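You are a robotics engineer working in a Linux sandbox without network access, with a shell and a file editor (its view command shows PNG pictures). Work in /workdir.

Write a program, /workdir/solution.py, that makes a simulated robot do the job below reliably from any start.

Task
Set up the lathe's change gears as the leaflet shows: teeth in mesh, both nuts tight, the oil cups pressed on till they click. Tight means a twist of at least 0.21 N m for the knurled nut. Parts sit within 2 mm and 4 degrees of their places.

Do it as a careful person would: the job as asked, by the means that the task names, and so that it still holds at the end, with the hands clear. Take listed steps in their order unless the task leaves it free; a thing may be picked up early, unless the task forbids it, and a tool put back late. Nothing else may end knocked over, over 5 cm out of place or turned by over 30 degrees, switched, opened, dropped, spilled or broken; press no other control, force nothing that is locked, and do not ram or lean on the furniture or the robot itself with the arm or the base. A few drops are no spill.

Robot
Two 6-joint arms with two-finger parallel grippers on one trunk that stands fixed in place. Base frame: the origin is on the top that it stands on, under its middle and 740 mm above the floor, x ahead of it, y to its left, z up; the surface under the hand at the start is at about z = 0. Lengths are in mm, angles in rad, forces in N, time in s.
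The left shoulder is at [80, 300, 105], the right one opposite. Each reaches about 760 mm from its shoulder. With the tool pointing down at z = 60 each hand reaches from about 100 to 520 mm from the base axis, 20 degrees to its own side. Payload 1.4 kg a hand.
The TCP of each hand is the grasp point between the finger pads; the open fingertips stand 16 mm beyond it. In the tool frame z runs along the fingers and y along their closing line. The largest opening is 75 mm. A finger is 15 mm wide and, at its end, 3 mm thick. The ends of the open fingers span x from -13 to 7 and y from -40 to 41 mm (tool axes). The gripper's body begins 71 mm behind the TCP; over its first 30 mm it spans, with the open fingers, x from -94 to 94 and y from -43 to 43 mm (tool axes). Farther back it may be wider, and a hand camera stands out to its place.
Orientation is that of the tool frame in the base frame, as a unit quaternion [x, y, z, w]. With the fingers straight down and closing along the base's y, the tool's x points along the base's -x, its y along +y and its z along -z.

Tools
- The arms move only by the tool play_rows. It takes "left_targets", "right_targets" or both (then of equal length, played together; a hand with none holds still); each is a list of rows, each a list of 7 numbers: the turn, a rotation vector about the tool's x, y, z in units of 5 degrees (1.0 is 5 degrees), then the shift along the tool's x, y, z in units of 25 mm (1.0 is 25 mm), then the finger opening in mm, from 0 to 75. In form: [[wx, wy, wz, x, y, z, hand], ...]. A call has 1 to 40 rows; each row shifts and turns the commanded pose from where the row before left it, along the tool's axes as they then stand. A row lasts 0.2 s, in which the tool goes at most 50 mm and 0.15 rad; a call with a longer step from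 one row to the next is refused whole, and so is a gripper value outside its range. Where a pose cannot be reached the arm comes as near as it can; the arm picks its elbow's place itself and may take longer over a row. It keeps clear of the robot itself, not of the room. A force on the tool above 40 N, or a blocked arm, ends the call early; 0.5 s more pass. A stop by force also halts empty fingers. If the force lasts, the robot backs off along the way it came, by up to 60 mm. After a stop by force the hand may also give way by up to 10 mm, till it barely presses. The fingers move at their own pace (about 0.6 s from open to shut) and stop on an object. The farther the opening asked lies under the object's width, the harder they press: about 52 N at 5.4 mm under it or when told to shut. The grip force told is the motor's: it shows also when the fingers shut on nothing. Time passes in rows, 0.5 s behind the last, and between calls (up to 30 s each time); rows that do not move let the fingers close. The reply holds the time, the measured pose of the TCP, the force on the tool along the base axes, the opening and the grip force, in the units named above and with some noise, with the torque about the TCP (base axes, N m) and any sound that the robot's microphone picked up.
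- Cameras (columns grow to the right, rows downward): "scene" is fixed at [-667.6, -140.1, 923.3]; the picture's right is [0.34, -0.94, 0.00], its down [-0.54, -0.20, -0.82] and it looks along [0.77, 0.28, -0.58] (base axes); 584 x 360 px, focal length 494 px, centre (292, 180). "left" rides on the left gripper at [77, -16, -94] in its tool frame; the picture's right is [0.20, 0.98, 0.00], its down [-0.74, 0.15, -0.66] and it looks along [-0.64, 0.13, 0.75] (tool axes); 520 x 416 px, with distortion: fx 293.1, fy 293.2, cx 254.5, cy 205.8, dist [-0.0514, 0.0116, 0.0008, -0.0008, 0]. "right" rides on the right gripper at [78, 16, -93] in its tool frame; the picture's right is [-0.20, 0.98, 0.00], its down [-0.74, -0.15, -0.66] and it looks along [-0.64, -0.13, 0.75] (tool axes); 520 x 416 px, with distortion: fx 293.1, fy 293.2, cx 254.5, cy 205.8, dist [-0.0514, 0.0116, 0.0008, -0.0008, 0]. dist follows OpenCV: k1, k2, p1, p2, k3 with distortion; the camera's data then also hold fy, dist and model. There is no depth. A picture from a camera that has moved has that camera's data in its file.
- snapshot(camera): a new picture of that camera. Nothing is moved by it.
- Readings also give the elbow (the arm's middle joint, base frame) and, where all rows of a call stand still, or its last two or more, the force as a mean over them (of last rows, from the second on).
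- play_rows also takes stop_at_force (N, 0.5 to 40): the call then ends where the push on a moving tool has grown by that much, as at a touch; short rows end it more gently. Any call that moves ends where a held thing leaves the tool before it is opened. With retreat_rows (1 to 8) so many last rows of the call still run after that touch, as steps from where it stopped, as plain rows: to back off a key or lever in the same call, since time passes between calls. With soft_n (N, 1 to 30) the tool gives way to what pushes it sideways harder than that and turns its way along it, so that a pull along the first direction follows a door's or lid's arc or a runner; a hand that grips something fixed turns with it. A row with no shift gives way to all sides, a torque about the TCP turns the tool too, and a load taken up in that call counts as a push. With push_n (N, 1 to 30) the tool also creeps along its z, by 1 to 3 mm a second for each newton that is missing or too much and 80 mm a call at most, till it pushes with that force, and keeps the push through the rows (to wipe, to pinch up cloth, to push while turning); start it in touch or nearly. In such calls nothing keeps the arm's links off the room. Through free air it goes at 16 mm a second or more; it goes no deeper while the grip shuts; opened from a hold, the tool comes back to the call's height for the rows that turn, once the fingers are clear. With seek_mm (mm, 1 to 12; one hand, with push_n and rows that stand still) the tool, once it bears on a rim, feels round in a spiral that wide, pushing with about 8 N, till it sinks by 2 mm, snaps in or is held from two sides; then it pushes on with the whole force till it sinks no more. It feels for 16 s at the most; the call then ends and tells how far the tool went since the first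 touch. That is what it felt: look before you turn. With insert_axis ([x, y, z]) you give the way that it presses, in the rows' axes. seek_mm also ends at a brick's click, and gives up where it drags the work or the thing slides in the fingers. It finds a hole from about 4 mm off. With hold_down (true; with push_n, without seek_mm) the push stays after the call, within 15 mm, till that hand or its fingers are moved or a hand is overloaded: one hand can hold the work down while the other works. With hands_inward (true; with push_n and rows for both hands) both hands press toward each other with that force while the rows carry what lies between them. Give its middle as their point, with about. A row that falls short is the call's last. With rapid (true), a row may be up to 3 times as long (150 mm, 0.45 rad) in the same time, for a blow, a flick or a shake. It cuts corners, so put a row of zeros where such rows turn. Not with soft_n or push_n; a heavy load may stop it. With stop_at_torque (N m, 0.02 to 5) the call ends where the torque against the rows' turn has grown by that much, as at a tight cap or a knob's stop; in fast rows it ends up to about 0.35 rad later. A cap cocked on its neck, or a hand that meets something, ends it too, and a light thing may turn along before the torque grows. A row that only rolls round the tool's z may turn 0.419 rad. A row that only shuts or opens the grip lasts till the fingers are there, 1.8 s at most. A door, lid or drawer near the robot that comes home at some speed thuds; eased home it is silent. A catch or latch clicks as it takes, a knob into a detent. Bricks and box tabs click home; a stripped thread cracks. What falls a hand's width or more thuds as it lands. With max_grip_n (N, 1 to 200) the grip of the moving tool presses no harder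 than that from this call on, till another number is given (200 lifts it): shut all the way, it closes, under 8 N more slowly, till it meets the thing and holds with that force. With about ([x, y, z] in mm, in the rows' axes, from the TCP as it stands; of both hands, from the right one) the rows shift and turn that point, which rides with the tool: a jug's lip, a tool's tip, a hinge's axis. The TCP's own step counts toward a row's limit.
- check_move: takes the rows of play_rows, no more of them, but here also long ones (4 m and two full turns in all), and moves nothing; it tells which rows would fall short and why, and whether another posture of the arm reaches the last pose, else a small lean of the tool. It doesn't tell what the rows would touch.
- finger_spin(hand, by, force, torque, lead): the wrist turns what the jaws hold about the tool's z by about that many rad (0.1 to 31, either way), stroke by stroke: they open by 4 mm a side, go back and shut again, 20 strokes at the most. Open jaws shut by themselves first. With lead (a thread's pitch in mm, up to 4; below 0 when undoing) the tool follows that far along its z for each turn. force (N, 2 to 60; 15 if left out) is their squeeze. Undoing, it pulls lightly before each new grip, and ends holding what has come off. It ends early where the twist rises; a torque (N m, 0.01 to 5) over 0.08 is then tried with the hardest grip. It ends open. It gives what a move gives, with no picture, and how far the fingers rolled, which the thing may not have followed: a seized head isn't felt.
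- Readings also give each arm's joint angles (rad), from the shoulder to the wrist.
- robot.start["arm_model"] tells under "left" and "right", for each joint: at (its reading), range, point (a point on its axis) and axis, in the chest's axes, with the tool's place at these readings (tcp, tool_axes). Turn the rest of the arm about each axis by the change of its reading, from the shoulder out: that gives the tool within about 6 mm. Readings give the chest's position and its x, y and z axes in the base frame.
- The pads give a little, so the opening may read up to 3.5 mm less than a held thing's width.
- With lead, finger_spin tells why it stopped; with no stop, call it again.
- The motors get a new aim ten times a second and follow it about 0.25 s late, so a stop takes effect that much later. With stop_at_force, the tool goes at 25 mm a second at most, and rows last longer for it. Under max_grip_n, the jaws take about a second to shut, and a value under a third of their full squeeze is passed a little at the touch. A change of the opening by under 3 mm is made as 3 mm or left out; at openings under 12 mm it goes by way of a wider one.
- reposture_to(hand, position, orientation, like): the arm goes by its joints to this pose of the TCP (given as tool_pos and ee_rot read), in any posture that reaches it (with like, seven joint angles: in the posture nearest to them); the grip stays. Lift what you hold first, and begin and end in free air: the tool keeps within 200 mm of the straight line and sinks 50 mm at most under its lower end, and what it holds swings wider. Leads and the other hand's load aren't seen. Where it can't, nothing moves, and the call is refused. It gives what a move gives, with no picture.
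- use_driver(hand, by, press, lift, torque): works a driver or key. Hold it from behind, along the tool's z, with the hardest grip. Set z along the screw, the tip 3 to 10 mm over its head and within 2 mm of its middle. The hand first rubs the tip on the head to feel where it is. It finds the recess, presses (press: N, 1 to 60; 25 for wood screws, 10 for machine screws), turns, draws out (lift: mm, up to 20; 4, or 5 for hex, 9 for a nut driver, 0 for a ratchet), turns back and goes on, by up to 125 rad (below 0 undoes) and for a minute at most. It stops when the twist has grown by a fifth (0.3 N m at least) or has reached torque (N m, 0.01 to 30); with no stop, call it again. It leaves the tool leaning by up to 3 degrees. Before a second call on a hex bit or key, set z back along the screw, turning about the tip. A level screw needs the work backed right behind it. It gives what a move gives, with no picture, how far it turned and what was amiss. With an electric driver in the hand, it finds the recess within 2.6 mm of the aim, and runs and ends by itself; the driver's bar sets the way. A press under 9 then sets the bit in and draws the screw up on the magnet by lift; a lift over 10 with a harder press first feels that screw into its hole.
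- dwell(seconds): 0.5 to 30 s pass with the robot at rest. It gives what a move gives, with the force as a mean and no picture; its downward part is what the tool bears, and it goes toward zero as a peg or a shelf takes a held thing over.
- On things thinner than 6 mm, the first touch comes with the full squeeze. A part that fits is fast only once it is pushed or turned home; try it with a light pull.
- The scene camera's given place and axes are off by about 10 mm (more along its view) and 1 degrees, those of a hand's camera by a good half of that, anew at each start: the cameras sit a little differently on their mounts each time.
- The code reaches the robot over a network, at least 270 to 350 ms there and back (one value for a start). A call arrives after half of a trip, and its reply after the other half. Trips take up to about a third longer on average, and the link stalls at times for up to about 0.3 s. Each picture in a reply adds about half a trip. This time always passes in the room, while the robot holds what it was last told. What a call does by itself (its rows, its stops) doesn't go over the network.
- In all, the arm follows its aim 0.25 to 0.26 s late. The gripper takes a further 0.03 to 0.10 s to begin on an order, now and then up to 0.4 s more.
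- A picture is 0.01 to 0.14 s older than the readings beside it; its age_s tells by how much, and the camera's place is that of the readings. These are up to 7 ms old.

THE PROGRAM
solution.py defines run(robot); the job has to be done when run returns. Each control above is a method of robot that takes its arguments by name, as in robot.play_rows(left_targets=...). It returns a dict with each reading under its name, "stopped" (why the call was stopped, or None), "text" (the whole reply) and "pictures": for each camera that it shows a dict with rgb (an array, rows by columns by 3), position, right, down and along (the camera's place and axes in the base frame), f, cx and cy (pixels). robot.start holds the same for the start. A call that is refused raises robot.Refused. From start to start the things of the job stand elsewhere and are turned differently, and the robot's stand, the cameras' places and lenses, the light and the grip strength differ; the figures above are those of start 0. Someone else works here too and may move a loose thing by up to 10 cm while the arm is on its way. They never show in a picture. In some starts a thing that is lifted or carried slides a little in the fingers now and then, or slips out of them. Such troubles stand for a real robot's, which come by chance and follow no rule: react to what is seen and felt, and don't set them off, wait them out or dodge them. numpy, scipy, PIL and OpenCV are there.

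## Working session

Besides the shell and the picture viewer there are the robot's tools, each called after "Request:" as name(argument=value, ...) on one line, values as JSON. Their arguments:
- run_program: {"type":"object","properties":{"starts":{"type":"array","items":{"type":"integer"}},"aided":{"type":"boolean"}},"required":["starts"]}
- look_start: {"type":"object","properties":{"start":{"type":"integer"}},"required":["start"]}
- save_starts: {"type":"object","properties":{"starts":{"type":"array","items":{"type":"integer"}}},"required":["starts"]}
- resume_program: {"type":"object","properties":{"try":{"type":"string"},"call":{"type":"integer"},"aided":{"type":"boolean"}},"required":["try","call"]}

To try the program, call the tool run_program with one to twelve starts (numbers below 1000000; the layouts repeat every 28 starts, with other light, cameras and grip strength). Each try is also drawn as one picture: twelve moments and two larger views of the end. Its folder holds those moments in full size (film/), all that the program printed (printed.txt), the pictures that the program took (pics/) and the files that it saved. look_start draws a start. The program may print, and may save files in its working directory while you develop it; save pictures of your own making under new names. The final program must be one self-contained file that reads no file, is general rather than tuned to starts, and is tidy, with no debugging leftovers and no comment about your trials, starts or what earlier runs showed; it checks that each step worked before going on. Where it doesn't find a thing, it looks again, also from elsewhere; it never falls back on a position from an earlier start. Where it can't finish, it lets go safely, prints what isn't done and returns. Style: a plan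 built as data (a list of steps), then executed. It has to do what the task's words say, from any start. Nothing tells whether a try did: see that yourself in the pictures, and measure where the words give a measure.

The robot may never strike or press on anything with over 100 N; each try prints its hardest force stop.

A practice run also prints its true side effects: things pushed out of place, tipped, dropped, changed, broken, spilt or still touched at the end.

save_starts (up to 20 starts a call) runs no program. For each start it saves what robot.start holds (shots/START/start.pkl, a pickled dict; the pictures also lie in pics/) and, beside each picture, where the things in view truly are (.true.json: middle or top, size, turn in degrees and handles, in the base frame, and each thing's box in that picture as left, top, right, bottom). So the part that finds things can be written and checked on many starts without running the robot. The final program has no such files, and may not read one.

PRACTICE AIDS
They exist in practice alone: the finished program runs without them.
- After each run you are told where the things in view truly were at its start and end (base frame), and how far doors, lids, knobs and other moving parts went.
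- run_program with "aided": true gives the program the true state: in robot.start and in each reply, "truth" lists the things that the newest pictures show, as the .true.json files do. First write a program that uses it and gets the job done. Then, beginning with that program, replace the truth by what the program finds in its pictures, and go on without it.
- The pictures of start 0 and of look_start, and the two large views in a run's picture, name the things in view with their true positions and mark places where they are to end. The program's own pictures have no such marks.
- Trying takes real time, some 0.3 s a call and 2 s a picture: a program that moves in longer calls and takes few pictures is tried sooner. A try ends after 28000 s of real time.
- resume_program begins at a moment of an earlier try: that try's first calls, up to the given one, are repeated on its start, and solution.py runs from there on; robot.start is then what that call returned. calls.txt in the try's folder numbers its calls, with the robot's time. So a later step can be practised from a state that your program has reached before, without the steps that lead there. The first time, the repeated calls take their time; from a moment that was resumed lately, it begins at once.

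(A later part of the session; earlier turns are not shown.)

```bash
cd /workdir; ls; wc -l src/*; ls runs | tail -20
```

```text
allt.pkl
build.py
dev
exp
lg.sh
lib.py
log.txt
pics
runs
sheet.py
shots
solution.py
src
start0
summ.py
summ2.py
view
  161 src/01_math.py
  161 src/02_kit.py
  326 src/03_picture.py
   68 src/04_room.py
   46 src/05_belief.py
  238 src/06_arm.py
  251 src/07_bench.py
  118 src/08_route.py
  125 src/09_survey.py
  184 src/10_fetch.py
  303 src/11_fitting.py
   43 src/12_plan.py
 2024 total
042_start101
042_start104
042_start133
042_start166
042_start39
042_start4
042_start40
042_start69
042_start71
042_start9
043_start1
044_start1
044_start2
044_start3
044_start5
045_start1
045_start5
045_start6
045_start7
045_start8
```

```bash
cd /workdir; cat src/01_math.py src/02_kit.py src/03_picture.py
```

```text
import contextlib
import functools
import itertools
import re
from dataclasses import dataclass

import cv2
import numpy as np
from scipy.spatial.transform import Rotation

UP = np.array([0.0, 0.0, 1.0])


# ---------------------------------------------------------------- poses

def turn(vector):
    """The rotation matrix of a rotation vector."""
    return cv2.Rodrigues(np.asarray(vector, float))[0]


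def turn_of(matrix):
    """The rotation vector of a rotation matrix."""
    return Rotation.from_matrix(matrix).as_rotvec()


def pose(position=(0, 0, 0), rotation=None):
    """A 4 x 4 pose."""
    result = np.eye(4)
    result[:3, 3] = position
    if rotation is not None:
        result[:3, :3] = rotation
    return result


def upright(x, y, z=0.0, yaw=0.0):
    return pose((x, y, z), turn(UP * yaw))


def inverse(frame):
    return pose(-frame[:3, :3].T @ frame[:3, 3], frame[:3, :3].T)


def apply(frame, points):
    return np.asarray(points, float) @ frame[:3, :3].T + frame[:3, 3]


def twisted(frame, twist):
    """The pose after a turn and a shift (six numbers) in its own axes."""
    return frame @ pose(twist[3:], turn(twist[:3]))


def twist_between(first, second):
    step = inverse(first) @ second
    return np.r_[turn_of(step[:3, :3]), step[:3, 3]]


def shifted(frame, shift):
    return pose(shift) @ frame


def skew(vector):
    return np.cross(np.eye(3), vector)


def adjoint(frame):
    """Takes a twist in the frame's own axes to the axes that the frame is given in."""
    rotation = frame[:3, :3]
    return np.block([[rotation, np.zeros((3, 3))], [skew(frame[:3, 3]) @ rotation, rotation]])


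def unit(vectors):
    return vectors / np.maximum(np.linalg.norm(vectors, axis=-1, keepdims=True), 1e-9)


def wrap(angle, period=2 * np.pi):
    return (angle + period / 2) % period - period / 2


def direction(heading):
    return np.array([np.cos(heading), np.sin(heading), 0.0])


def yaw_of(frame):
    return np.arctan2(frame[1, 0], frame[0, 0])


def lean_of(frame):
    """The angle between the frame's z and the vertical, in degrees."""
    return np.degrees(np.arccos(np.clip(frame[2, 2], -1, 1)))


def hand_axes(heading, tilt):
    """Tool axes with a level closing line, the fingers leaning by tilt toward heading (rad)."""
    return turn(UP * heading) @ turn([0, -tilt, 0]) @ np.diag([-1.0, 1.0, -1.0])


def heading_of(tool):
    return np.arctan2(-tool[0, 1], tool[1, 1])


# ---------------------------------------------------------------- kinematics

class Chain:
    """The six moving joints of one arm, from the robot's own arm model."""

    MOVING = [0, 1, 3, 4, 5, 6]
    SQUARE = np.array([0, 0, np.pi / 2, np.pi / 2, np.pi / 2, 0])

    def __init__(self, model, chest):
        self.home = np.array(model["at"])[self.MOVING]
        self.limits = np.array(model["range"])[self.MOVING]
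        self.points = np.array(model["point"])[self.MOVING] + chest
        self.axes = unit(np.array(model["axis"])[self.MOVING])
        self.tool = pose(np.array(model["tcp"]) + chest,
                         Rotation.from_matrix(np.array(model["tool_axes"]).T).as_matrix())
        tool, points, axes = self.links(self.SQUARE)
        self.base = points[0]
        self.signs = np.sign([axes[0, 2], axes[4, 0], axes[5, 2]])
        wrist = np.array([points[5, 0], self.base[1], points[4, 2]])
        self.wrist_in_tool = apply(inverse(tool), wrist)
        self.square_axes = tool[:3, :3]
        self.shoulder, self.upper, self.fore, self.neck = (
            complex(v[0], v[2]) for v in
            (points[1] - self.base, points[2] - points[1], points[3] - points[2], wrist - points[3]))

    def links(self, q):
        """The tool's pose, and a point and the direction of each joint's axis."""
        frame, points, axes = np.eye(4), [], []
        for point, axis, angle in zip(self.points, self.axes, q - self.home):
            points.append(apply(frame, point))
            axes.append(frame[:3, :3] @ axis)
            rotation = turn(axis * angle)
            frame = frame @ pose(point - rotation @ point, rotation)
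        return frame @ self.tool, np.array(points), np.array(axes)

    def forward(self, q):
        return self.links(q)[0]

    def joints(self, tool):
        """The joint angles of a tool pose, limits aside; None if the arm is too short."""
        wrist = apply(tool, self.wrist_in_tool) - self.base
        swing = np.arctan2(wrist[1], wrist[0])
        r = turn(-UP * swing) @ tool[:3, :3] @ self.square_axes.T
        pitch = np.arctan2(r[0, 2], r[2, 2])
        side, roll = -np.arcsin(np.clip(r[1, 2], -1, 1)), np.arctan2(r[1, 0], r[1, 1])
        reach = complex(np.hypot(*wrist[:2]), wrist[2]) - self.neck * np.exp(-1j * pitch) - self.shoulder
        a, b = abs(self.upper), abs(self.fore)
        bend = (abs(reach) ** 2 - a * a - b * b) / (2 * a * b)
        if abs(bend) > 1:
            return None
        elbow = np.arccos(bend) + np.angle(self.fore / self.upper)
        lift = np.angle((self.upper + self.fore * np.exp(-1j * elbow)) / reach)
        return self.SQUARE + [self.signs[0] * swing, lift, elbow, pitch - lift - elbow,
                              self.signs[1] * side, self.signs[2] * roll]

    def margin(self, q):
        """How far the joints are from their limits and the elbow from straight (rad)."""
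        if q is None:
            return -1.0
        straight = self.SQUARE[2] + np.angle(self.fore / self.upper)
        return min((q - self.limits[:, 0]).min(), (self.limits[:, 1] - q).min(), (q[2] - straight) / 3)


# ---------------------------------------------------------------- the things

@dataclass(frozen=True)
class Kind:
    """The shape of one sort of thing, standing on z = 0 (mm)."""
    name: str
    colour: str
    rounds: tuple = ()      # upright cylinders: x, radius, bottom, top, bore radius
    slab: tuple = ()        # bottom, top, then for each end: x, half width, corner radius
    teeth: int = 0          # cut into the first of the rounds
    grip: tuple = ()        # width between the pads, lowest height for the fingertips
    mass: float = 0.02      # kg

    @property
    def height(self):
        return max([top for _, _, _, top, _ in self.rounds] + list(self.slab[1:2]))

    @property
    def radius(self):
        return float(np.hypot(*self.slab[3][:2])) if self.slab else self.rounds[0][1]

    @property
    def girth(self):
        """The radius of the largest circle inside its outline."""
        return self.slab[3][1] if self.slab else self.radius

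    @property
    def middle(self):
        return UP * (self.slab[1] if self.slab else self.height / 2)


MODULE = 2.5
STUDS = {"A": -70.6, "B": -7.6, "C": 55.4}      # along the plate
TIPS = {"A": 105.7, "B": 91.5, "C": 105.7}


def gear(name, colour, teeth, mass):
    rounds = (0, (teeth + 2) * MODULE / 2 - 0.2, 1, 12.5, 0), (0, 14.9, 12.5, 23.7, 9)
    return Kind(name, colour, rounds, teeth=teeth, grip=(30, 14.5), mass=mass)


def stud(name, neck):
    x, top = STUDS[name], TIPS[name]
    return (x, 15.5, 16.5, 18.7, 0), (x, 5.9, 18.7, 71, 0), (x, 4.9, 71, neck, 0), (x, 3.45, neck, top, 0)


PLATE = Kind("gear plate", "teal", stud("A", 89.6) + stud("B", 81.4) + stud("C", 89.6),
             slab=(1.7, 16.5, (-112.6, 50.5, 20.3), (112.2, 56.8, 30.5)))
BUSHING = Kind("bushing", "bronze", ((0, 13.8, 1, 3.4, 0), (0, 8.8, 3.4, 50.8, 6.1)), grip=(17.6, 26), mass=0.06)
STEEL = gear("steel gear", "steel", 18, 0.18)
IRON = gear("iron gear", "black", 32, 0.5)
BRASS = gear("brass gear", "brass", 16, 0.16)
FIBER = gear("fiber gear", "fiber", 34, 0.11)
SPACER = Kind("spacer", "blue", ((0, 13.8, 1, 23.7, 9),), grip=(27.5, 14))
BAR = Kind("tie bar", "red", tuple((x, 5, 8, 8, 5) for x in (-63, 0, 63)),
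           slab=(0.8, 8, (-80, 12, 0.1), (80, 12, 0.1)), grip=(24, 1), mass=0.2)
WASHER = Kind("washer", "steel", ((0, 12.9, 1, 3.9, 5.2),), grip=(25.6, -2))
NUT = Kind("knurled nut", "black", ((0, 15.7, 1, 14.1, 5.1),), grip=(31.2, 3), mass=0.06)
CUP = Kind("oil cup", "brass", ((0, 6.8, 1, 17.7, 0),), grip=(14, 7))
LEAFLET = Kind("leaflet", "white", slab=(-40, 0, (-213, 150, 0.1), (213, 150, 0.1)))
LEAFLET_LEAN = pose((0, 75, 130), turn([np.radians(60), 0, 0]))     # the sheet, from the middle of its foot
MAST = Kind("the robot's mast", "", ((0, 53, 0, 46, 0), (0, 46, 46, 65, 0), (0, 38, 65, 100, 0), (0, 27, 100, 800, 0)))
RACK_TOP = 15.0
RACK = Kind("rack", "", slab=(0, 6, (-160, 23, 0.1), (160, 23, 0.1)))
RIB = Kind("rib of the rack", "", slab=(0, RACK_TOP, (-6, 23, 0.1), (6, 23, 0.1)))


def ring(x, radius, z, angles):
    """Points of a level circle, with its direction at each."""
    cos, sin = np.cos(angles), np.sin(angles)
    return np.c_[x + radius * cos, radius * sin, z + 0 * cos], np.c_[-sin, cos, 0 * cos]


def stroke(start, end, count):
    """Points of a straight edge, with its direction at each."""
    start, end = np.asarray(start, float), np.asarray(end, float)
    along = (np.arange(count)[:, None] + 0.5) / count
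    return start + (end - start) * along, np.tile(unit(end - start), (count, 1))


def slab_corners(slab, z):
    corners, (back, front) = [], slab[2:]
    for quarter, ((x, width, radius), side) in enumerate(((front, 1), (back, 1), (back, -1), (front, -1))):
        angles = (quarter + np.linspace(0.05, 0.95, 7 if radius > 1 else 1)) * np.pi / 2
        corners.append(ring(x - np.sign(x) * radius, radius, z, angles)[0] + [0, side * (width - radius), 0])
    return np.vstack(corners)


def tooth_edges(kind):
    """The flanks and tips of the teeth round the upper face; a tooth points along x."""
    _, tip, _, face, _ = kind.rounds[0]
    middles = np.arange(kind.teeth) * 2 * np.pi / kind.teeth
    edges = [ring(0, tip, face, middles)]
    for side in (1, -1):
        points, across = ring(0, tip - MODULE, face, middles + side * 0.47 * np.pi / kind.teeth)
        edges.append((points, unit(points * [1, 1, 0]) * 0.94 - side * across * 0.34))
    return edges


def outline(kind, eye, teeth):
    """Points and directions of the edges that may show from an eye given in the thing's own frame."""
    edges = tooth_edges(kind) if teeth and kind.teeth else []
    for x, radius, bottom, top, bore in kind.rounds[bool(kind.teeth):]:
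        facing = np.arctan2(eye[1], eye[0] - x)
        angles = facing + np.linspace(0, 2 * np.pi, 24 if radius > 6 or bore else 10, endpoint=False)
        end = top if eye[2] > (top + bottom) / 2 else bottom
        edges.append(ring(x, radius, end, angles))
        if 0 < bore < radius:
            edges.append(ring(x, bore, end, angles))
        if top - bottom > 3:
            edges.append(ring(x, radius, top + bottom - end, angles))
        if top - bottom > 5:
            half = np.arccos(min(0.99, radius / np.hypot(eye[0] - x, eye[1])))
            for foot in ring(x, radius, 0, facing + np.array([half, -half]))[0]:
                edges.append(stroke(foot + UP * bottom, foot + UP * top, int(min(3 + (top - bottom) / 4, 10))))
    for z in kind.slab[:2]:
        corners = slab_corners(kind.slab, z)
        for start, end in zip(corners, np.roll(corners, -1, axis=0)):
            length = np.linalg.norm(end - start)
            if length > 1:
                edges.append(stroke(start, end, int(np.clip(length / 5, 1, 26))))
    return np.vstack([e[0] for e in edges]), np.vstack([e[1] for e in edges])


def solids(kind):
    """Clouds of points whose hulls make up the thing."""
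    angles = np.linspace(0, 2 * np.pi, 16, endpoint=False)
    clouds = [np.vstack([slab_corners(kind.slab, z) for z in kind.slab[:2]])] if kind.slab else []
    for number, (x, radius, bottom, top, _) in enumerate(() if kind.slab else kind.rounds):
        radius -= 1.5 * bool(kind.teeth and not number)
        clouds.append(np.vstack([ring(x, radius, z, angles)[0] for z in (bottom, top)]))
    return clouds


def crossing(starts, ways, low, high):
    """The stretch of each ray (0 at its start, 1 at its end) that lies between two levels."""
    ways = np.where(np.abs(ways) < 1e-6, 1e-6, ways)
    first, second = (low - starts) / ways, (high - starts) / ways
    return np.maximum(np.minimum(first, second), 0), np.minimum(np.maximum(first, second), 1)


def hides(kind, frame, points, eye, slack):
    """Which points the thing hides from the eye, when grown by slack."""
    starts, eye = apply(inverse(frame), points), apply(inverse(frame), eye)
    ways, hidden = eye - starts, np.zeros(len(points), bool)
    for number, (x, radius, bottom, top, _) in enumerate(kind.rounds):
        radius -= 2.25 * MODULE * bool(kind.teeth and not number and slack < 0)
        enter, leave = crossing(starts[:, 2], ways[:, 2], bottom - min(slack, 0), top + slack)
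        flat, level = starts[:, :2] - [x, 0], ways[:, :2]
        nearest = np.clip(-(flat * level).sum(1) / ((level ** 2).sum(1) + 1e-9), enter, leave)
        hidden |= (leave > enter) & (top > bottom) & (
            np.linalg.norm(flat + nearest[:, None] * level, axis=1) < radius + slack)
    if kind.slab:
        enter, leave = crossing(starts[:, 2], ways[:, 2], kind.slab[0] - min(slack, 0), kind.slab[1] + slack)
        corners = slab_corners(kind.slab, 0)
        outward = unit(np.cross(np.roll(corners, -1, axis=0) - corners, UP))
        enters, leaves = crossing(starts @ outward.T, ways @ outward.T, -1e4, (corners * outward).sum(1) + slack)
        hidden |= np.minimum(leave, leaves.min(1)) > np.maximum(enter, enters.max(1))
    return hidden


# ---------------------------------------------------------------- pictures

# Ranges of log(red / green), log(blue / green) and log brightness, each less that of the wooden top.
COLOURS = {
    "teal": ((-2, -0.27), (0.08, 0.4), (-1.6, 0.5)),
    "blue": ((-2, -0.19), (0.29, 2), (-2.2, 0.5)),
    "red": ((0.4, 3), (0.03, 0.6), (-2, 0.5)),
    "fiber": ((0.11, 0.42), (-0.2, 0.13), (-2.2, 0.3)),
    "bronze": ((0.17, 0.8), (-3, -0.25), (-2.2, 1)),
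    "brass": ((-0.08, 0.26), (-3, -0.25), (-2, 1)),
    "steel": ((-0.24, -0.04), (0.11, 0.38), (-0.95, 1.5)),
    "black": ((-0.24, -0.02), (0.1, 0.44), (-4, -0.6)),
    "white": ((-0.25, -0.04), (0.12, 0.5), (0.05, 2)),
}
WOOD = np.array([0.12, -0.25, 4.9])


def tints(rgb):
    logs = np.log(cv2.GaussianBlur(rgb.astype(np.float32), (0, 0), 1.0) + 6)
    return np.dstack([logs[..., 0] - logs[..., 1], logs[..., 2] - logs[..., 1], logs.mean(2)])


def camera_of(data):
    """The pose that a picture reports for its camera."""
    axes = np.array([data["right"], data["down"], data["along"]]).T
    return pose(data["position"], Rotation.from_matrix(axes).as_matrix())


class Picture:
    """One picture, with the place of its camera and a mask of what is not hidden by the hand."""

    def __init__(self, data, camera):
        self.rgb, self.camera = np.asarray(data["rgb"]), camera
        self.focal = np.array([data["f"], data.get("fy", data["f"])])
        self.centre = np.array([data["cx"], data["cy"]])
        self.dist = np.array(data.get("dist", np.zeros(5)), float)
        self.clear = np.ones(self.rgb.shape[:2], bool)
< truncated lines 362-378 >
...+ k2 * square ** 2
        return np.c_[x * scale + 2 * p1 * x * y + p2 * (square + 2 * x * x),
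                     y * scale + 2 * p2 * x * y + p1 * (square + 2 * y * y)] * self.focal + self.centre

    def on_level(self, pixels, z):
        """Where the rays of these pixels meet a level plane; far off if they do not."""
        flat = (np.atleast_2d(pixels) - self.centre) / self.focal
        flat = cv2.undistortPoints(flat[None].astype(np.float64), np.eye(3), self.dist).reshape(-1, 2)
        rays = np.c_[flat, np.ones(len(flat))] @ self.camera[:3, :3].T
        return self.eye + rays * ((z - self.eye[2]) / np.minimum(rays[:, 2], -1e-3))[:, None]

    def frames(self, points):
        pixels = self.project(points)
        inside = (pixels > 4) & (pixels < np.array(self.clear.shape[::-1]) - 5)
        return inside.all(1) & (self.depth(np.atleast_2d(points)) > 30)

    def shows(self, points):
        inside = self.frames(points)
        column, row = np.round(self.project(points)[inside]).astype(int).T
        inside[inside] = self.clear[row, column]
        return inside

    def cover(self, clouds, grow):
        """Masks the hulls of clouds of points."""
        mask = np.zeros(self.clear.shape, np.uint8)
        for cloud in clouds:
            if (self.depth(cloud) > 10).all():
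                cv2.fillConvexPoly(mask, cv2.convexHull(np.round(self.project(cloud)).astype(np.int32)), 1)
        self.clear &= cv2.dilate(mask, np.ones((2 * grow + 1,) * 2, np.uint8)) == 0

    def cover_balls(self, balls):
        mask, depths = np.zeros(self.clear.shape, np.uint8), self.depth(balls[:, :3])
        for pixel, depth, radius in zip(self.project(balls[:, :3]), depths, balls[:, 3]):
            if depth > 1.5 * radius:
                cv2.circle(mask, np.round(pixel).astype(int).tolist(), int(self.focal[0] * radius / depth), 1, -1)
        self.clear &= mask == 0

    def wood_tint(self):
        """The middle tint of what looks like the wooden top; None if little does."""
        tint = self.tints[::4, ::4][self.clear[::4, ::4]]
        wooden = (tint[:, 0] > 0.02) & (tint[:, 0] < 0.3) & (tint[:, 1] < -0.1) & (tint[:, 1] > -0.5)
        return np.median(tint[wooden], axis=0) if wooden.mean() > 0.15 else None

    def stain(self, colour):
        """How well each pixel agrees with a colour, from 0 to 1."""
        if colour not in self.stains:
            agreement = np.ones(self.clear.shape, np.float32)
            for values, (low, high), soft in zip(np.moveaxis(self.tints - self.wood, 2, 0),
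                                                 COLOURS[colour], (0.08, 0.1, 0.3)):
                agreement *= np.clip(np.minimum(values - low, high - values) / soft + 0.5, 0, 1)
            self.stains[colour] = agreement
        return self.stains[colour]

    def sample(self, colour, points):
        """How well the picture agrees with a colour at points; 0 where it does not show them."""
        shown, values = self.shows(points), np.zeros(len(points), np.float32)
        column, row = np.round(self.project(points[shown])).astype(int).T
        values[shown] = self.stain(colour)[row, column]
        return values

    def edges(self, pixels, normals, reach, brighter=False):
        """The offset along each normal of the most likely edge, and whether there is one."""
        span = np.ceil(reach.max()) + 1
        steps = np.arange(-span, span + 0.1, 0.5)
        places = (pixels[:, None] + steps[None, :, None] * normals[:, None]).astype(np.float32)
        values = cv2.remap(self.sharp if span < 8 else self.soft, places[..., 0], places[..., 1],
                           cv2.INTER_LINEAR, borderMode=cv2.BORDER_REPLICATE)
        change = values[:, 2:] - values[:, :-2]
        slope = np.maximum(change.sum(2), 0) / np.sqrt(3) if brighter else np.linalg.norm(change, axis=2)
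        peak = (slope[:, 1:-1] >= slope[:, 2:]) & (slope[:, 1:-1] > slope[:, :-2])
        merit = np.sqrt(slope[:, 1:-1]) * peak * np.exp(-(steps[2:-2] / reach[:, None]) ** 2)
        best, each = merit.argmax(1) + 1, np.arange(len(pixels))
        before, at, after = (slope[each, best + k] for k in (-1, 0, 1))
        offset = steps[best + 1] + np.clip(0.25 * (before - after) / np.minimum(before - 2 * at + after, -1e-6), -0.5, 0.5)
        return offset, (at > 6) & peak.any(1) & (np.abs(offset) < reach + 0.5)


def match(picture, kind, frame, reach):
    """Slides a thing's silhouette over the pixels of its colour: the best score, and the frame there."""
    clouds = [apply(frame, cloud) for cloud in solids(kind)]
    if min(picture.depth(cloud).min() for cloud in clouds) < 20:
        return 0.0, frame
    hulls = [picture.project(cloud) for cloud in clouds]
    low, high = np.vstack(hulls).min(0), np.vstack(hulls).max(0)
    scale = min(1.0, 48 / (high - low).max())
    rim = int(np.clip(0.14 * (high - low).min() * scale, 2, 5))
    corner = np.floor(low - (rim + 1) / scale)
    size = np.ceil((high - corner) * scale).astype(int) + rim + 2
    inside = np.zeros(size[::-1], np.uint8)
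    for hull in hulls:
        cv2.fillConvexPoly(inside, cv2.convexHull(np.round((hull - corner) * scale * 8).astype(np.int32)), 1, shift=3)
    around = cv2.dilate(inside, cv2.getStructuringElement(cv2.MORPH_ELLIPSE, (2 * rim + 1,) * 2)) - inside
    room = int(reach * scale * picture.focal[0] / picture.depth(frame[:3, 3])) + 2
    window = np.c_[np.eye(2) * scale, room - corner * scale]
    clear = cv2.warpAffine(picture.clear.astype(np.float32), window, tuple(size + 2 * room))
    stain = cv2.warpAffine(picture.stain(kind.colour), window, tuple(size + 2 * room)) * clear
    inner, outer = (cv2.matchTemplate(stain, part, cv2.TM_CCORR)
                    / np.maximum(cv2.matchTemplate(clear, part, cv2.TM_CCORR), share * part.sum())
                    for part, share in ((inside.astype(np.float32), 0.7), (around.astype(np.float32), 0.3)))
    _, score, _, best = cv2.minMaxLoc(inner - outer)
    middle = apply(frame, kind.middle)
    pixel = picture.project(middle) + (np.array(best) - room) / scale
    return score, shifted(frame, picture.on_level(pixel, middle[2])[0] - middle)


def blots(picture, kind, reach):
    """The places on the table, within reach of the camera, that have a blot of this kind's colour and size."""
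    steps = np.arange(-reach, reach + 1, 3.0)
    places = grid(steps, steps, kind.height / 2) + picture.eye * [1, 1, 0]
    plan = picture.sample(kind.colour, places).reshape(len(steps), -1)
    contrast = cv2.GaussianBlur(plan, (0, 0), kind.radius / 7) - cv2.GaussianBlur(plan, (0, 0), kind.radius / 2)
    peaks = (contrast > 0.18) & (contrast == cv2.dilate(contrast, np.ones((int(kind.radius / 3) * 2 + 3,) * 2)))
    return [upright(x, y) for x, y, _ in places[peaks.ravel()][np.argsort(-contrast[peaks])[:12]]]


def vote(pictures, colour, inside, outside, around, reaches):
    """Places a large thing so that its inside points have its colour and its outside points have not.

    It is sought within reaches (x, y, yaw) of a frame. Returns the best frame and its score.
    """
    points = np.vstack([inside, outside])
    gain = np.r_[np.full(len(inside), 1 / len(inside)), np.full(len(outside), -1 / len(outside))]
    chance = np.r_[np.full(len(inside), 0.3), np.zeros(len(outside))]
    random = np.random.default_rng(0)
    guesses = random.uniform(-1, 1, (4000, 3)) * reaches
    for step in (30, 20, 12, 8, 4, 2, 1):
        flat = (points[:, 0] + 1j * points[:, 1]) * np.exp(1j * guesses[:, 2:]) + guesses[:, :1] + 1j * guesses[:, 1:2]
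        places = apply(around, np.c_[flat.real.ravel(), flat.imag.ravel(), np.tile(points[:, 2], len(guesses))])
        scores = np.zeros(len(guesses))
        for picture in pictures:
            values, shown = (each.reshape(flat.shape) for each in (picture.sample(colour, places), picture.shows(places)))
            scores += ((values - chance) * shown) @ gain
        best = guesses[np.argsort(-scores)[:30]]
        guesses = np.vstack([best] + [best + random.normal(size=best.shape) * [step, step, step / 150] for _ in range(16)])
        guesses = np.clip(guesses, np.negative(reaches), reaches)
    return around @ upright(*best[0, :2], 0, best[0, 2]), scores.max()


def grid(xs, ys, z):
    return np.stack(np.meshgrid(xs, ys, [z], indexing="ij"), axis=-1).reshape(-1, 3).astype(float)


def vote_plate(pictures, around, reach):
    along = np.linspace(-95, 95, 7)
    outside = np.vstack([grid(along, (-72, 72), 8), grid((-130, 130), (-35, 0, 35), 8)])
    return vote(pictures, PLATE.colour, grid(along, (-40, -20, 20, 40), 16.5), outside, around, (reach, reach, 1.7))


def vote_bar(pictures, around, reach):
    along = np.linspace(-72, 72, 8)
    outside = np.vstack([grid(along, (-24, 24), 19), grid((-92, 92), (-6, 0, 6), 19)])
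    return vote(pictures, BAR.colour, grid(along, (-7, 7), 22), outside, around, (reach, reach, 1.7))


def vote_leaflet(pictures, around):
    along = np.linspace(-200, 200, 9)
    inside = apply(LEAFLET_LEAN, grid(along, (-140, -90, -30), 0))
    outside = np.vstack([apply(LEAFLET_LEAN, grid((-228, 228), np.linspace(-145, -80, 5), 0)), grid(along, (-15, -40), 0)])
    return vote(pictures, LEAFLET.colour, inside, outside, around, (200, 100, 0.5))


def nudged(frame, twist):
    """The frame after a turn about its origin and a shift, both in the base's axes."""
    return pose(frame[:3, 3] + twist[3:], turn(twist[:3]) @ frame[:3, :3])


def nudge_between(first, second):
    return np.r_[turn_of(second[:3, :3] @ first[:3, :3].T), second[:3, 3] - first[:3, 3]]


@dataclass
class Fit:
    """Where a picture shows a thing, how surely, and what share of its edges were found."""
    frame: np.ndarray
    information: np.ndarray
    pull: np.ndarray
    quality: float
    count: int


def fit_edges(picture, edges_of, frame, spread, reaches, brighter=False):
    """Moves a frame, within its spread, until its edges lie on those of the picture."""
    start, stiffness = frame, np.linalg.inv(spread)
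    for reach in reaches:
        points, directions = edges_of(frame)
        if len(points) < 6:
            return Fit(start, np.zeros((6, 6)), np.zeros(6), 0.0, 0)
        pixels = picture.project(points)
        along = unit(picture.project(points + 0.1 * directions) - pixels)
        normals = np.c_[along[:, 1], -along[:, 0]]
        slopes = np.column_stack([((picture.project(points + 0.1 * axis) - pixels) * normals).sum(1) * 10
                                  for axis in np.eye(3)])
        slopes = np.c_[np.cross(points - frame[:3, 3], slopes), slopes]
        offsets, found = picture.edges(pixels, normals, np.full(len(points), float(reach)), brighter)
        step, drift = np.zeros(6), nudge_between(start, frame)
        for width in (reach / 2, reach / 3, reach / 4):
            weights = found / (1 + ((offsets - slopes @ step) / width) ** 2) / (0.7 + reach / 5) ** 2
            information = slopes.T @ (weights[:, None] * slopes)
            step = np.linalg.solve(information + stiffness, slopes.T @ (weights * offsets) - stiffness @ drift)
        frame = nudged(frame, step)
    left = offsets - slopes @ step
    return Fit(frame, information, slopes.T @ (weights * left), np.mean(found & (np.abs(left) < 0.7)), len(points))


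def fit_thing(picture, kind, frame, spread, reaches, others=(), teeth=False, shows=None):
    """Fits a thing's outline, less what it, the hand and the others (kind, frame) hide."""
    def edges_of(frame):
        points, directions = outline(kind, apply(inverse(frame), picture.eye), teeth)
        points, directions = apply(frame, points), directions @ frame[:3, :3].T
        shown = (shows or picture.shows)(points) & ~hides(kind, frame, points, picture.eye, -0.1)
        for other, place in others:
            shown[shown] = ~hides(other, place, points[shown], picture.eye, 1.0)
        return points[shown], directions[shown]
    return fit_edges(picture, edges_of, frame, spread, reaches)


def fit_best(picture, kind, starts, spread, reaches, others=(), shows=None):
    """The best fit of a thing from several starting frames; a gear's teeth are fitted last."""
    def best(starts, spread, reaches, teeth):
        fits = [fit_thing(picture, kind, start, spread, reaches, others, teeth, shows) for start in starts]
        return max(fits, key=lambda fit: fit.quality * fit.count / (fit.count + 10))
    fit = best(starts, spread, reaches, False)
    if not kind.teeth:
        return fit
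    spin = np.r_[fit.frame[:3, 2], 0, 0, 0] * 0.1
    phases = [fit.frame @ upright(0, 0, 0, phase * 2 * np.pi / kind.teeth) for phase in np.arange(-3, 3) / 6]
    return best(phases, spread + np.outer(spin, spin), (5, 4, 3, 2, 2), True)


def spread_of(lean, yaw, level, height):
    return np.diag(np.array([lean, lean, yaw, level, level, height]) ** 2)


# ---------------------------------------------------------------- the hand in its own camera

FINGER = np.array([(8.2, 2.3, 15.8), (9.1, 6.7, -12.9), (10, 20.7, -48.8), (10, 24, -75), (-46, 0, -75),
                   (-46.3, 1.4, -35.6), (-5.9, -0.3, 14.1), (6.5, 0, 16.2)])
FINGER_EDGES = ((0, 1, 10), (1, 2, 12), (7, 0, 2), (5, 6, 16), (6, 7, 4))


def finger_corners(gap, side):
    return (FINGER + [0, gap / 2, 0]) * [1, side, 1]


def find_mount(picture, gap):
    """The camera's pose in the frame of the fingers, from a picture whose camera is given in that frame."""
    def edges_of(frame):
        edges = []
        for side, (first, last, count) in itertools.product((1, -1), FINGER_EDGES):
            start, end = finger_corners(gap, side)[[first, last][::side]]
            edges.append(stroke(0.88 * start + 0.12 * end, 0.12 * start + 0.88 * end, count))
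        return apply(frame, np.vstack([e[0] for e in edges])), np.vstack([e[1] for e in edges]) @ frame[:3, :3].T
    lever = np.block([[np.eye(3), np.zeros((3, 3))], [skew(picture.eye), np.eye(3)]])
    spread = lever @ spread_of(0.02, 0.02, 12, 12) @ lever.T
    starts = [np.zeros(3)] + [picture.camera[:3, axis] * 8 * way for axis in (0, 1) for way in (1, -1)]
    best = max((fit_edges(picture, edges_of, pose(start), spread, (30, 20, 12, 8, 5, 3, 2, 2), brighter=True)
                for start in starts), key=lambda fit: fit.quality)
    return inverse(best.frame) @ picture.camera, best.quality


def mask_hand(picture, tool, gap):
    corners = [apply(tool, finger_corners(gap, side)) for side in (1, -1)]
    picture.cover([finger[part] for finger in corners for part in ([0, 1, 5, 6, 7], [1, 2, 3, 4, 5])], grow=3)
    picture.clear[picture.clear.shape[0] * 5 // 6:] = False


def before_fingers(points, eye, gap):
    """Which points (tool frame) lie in front of the fingers or in sight between them."""
    share = np.maximum((11 - points[:, 0]) / (eye[0] - points[:, 0]), 0)
    passing = points[:, 1] + share * (eye[1] - points[:, 1])
    return (points[:, 0] > 11) | (np.maximum(np.abs(points[:, 1]), np.abs(passing)) < gap / 2 - 0.5)
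```

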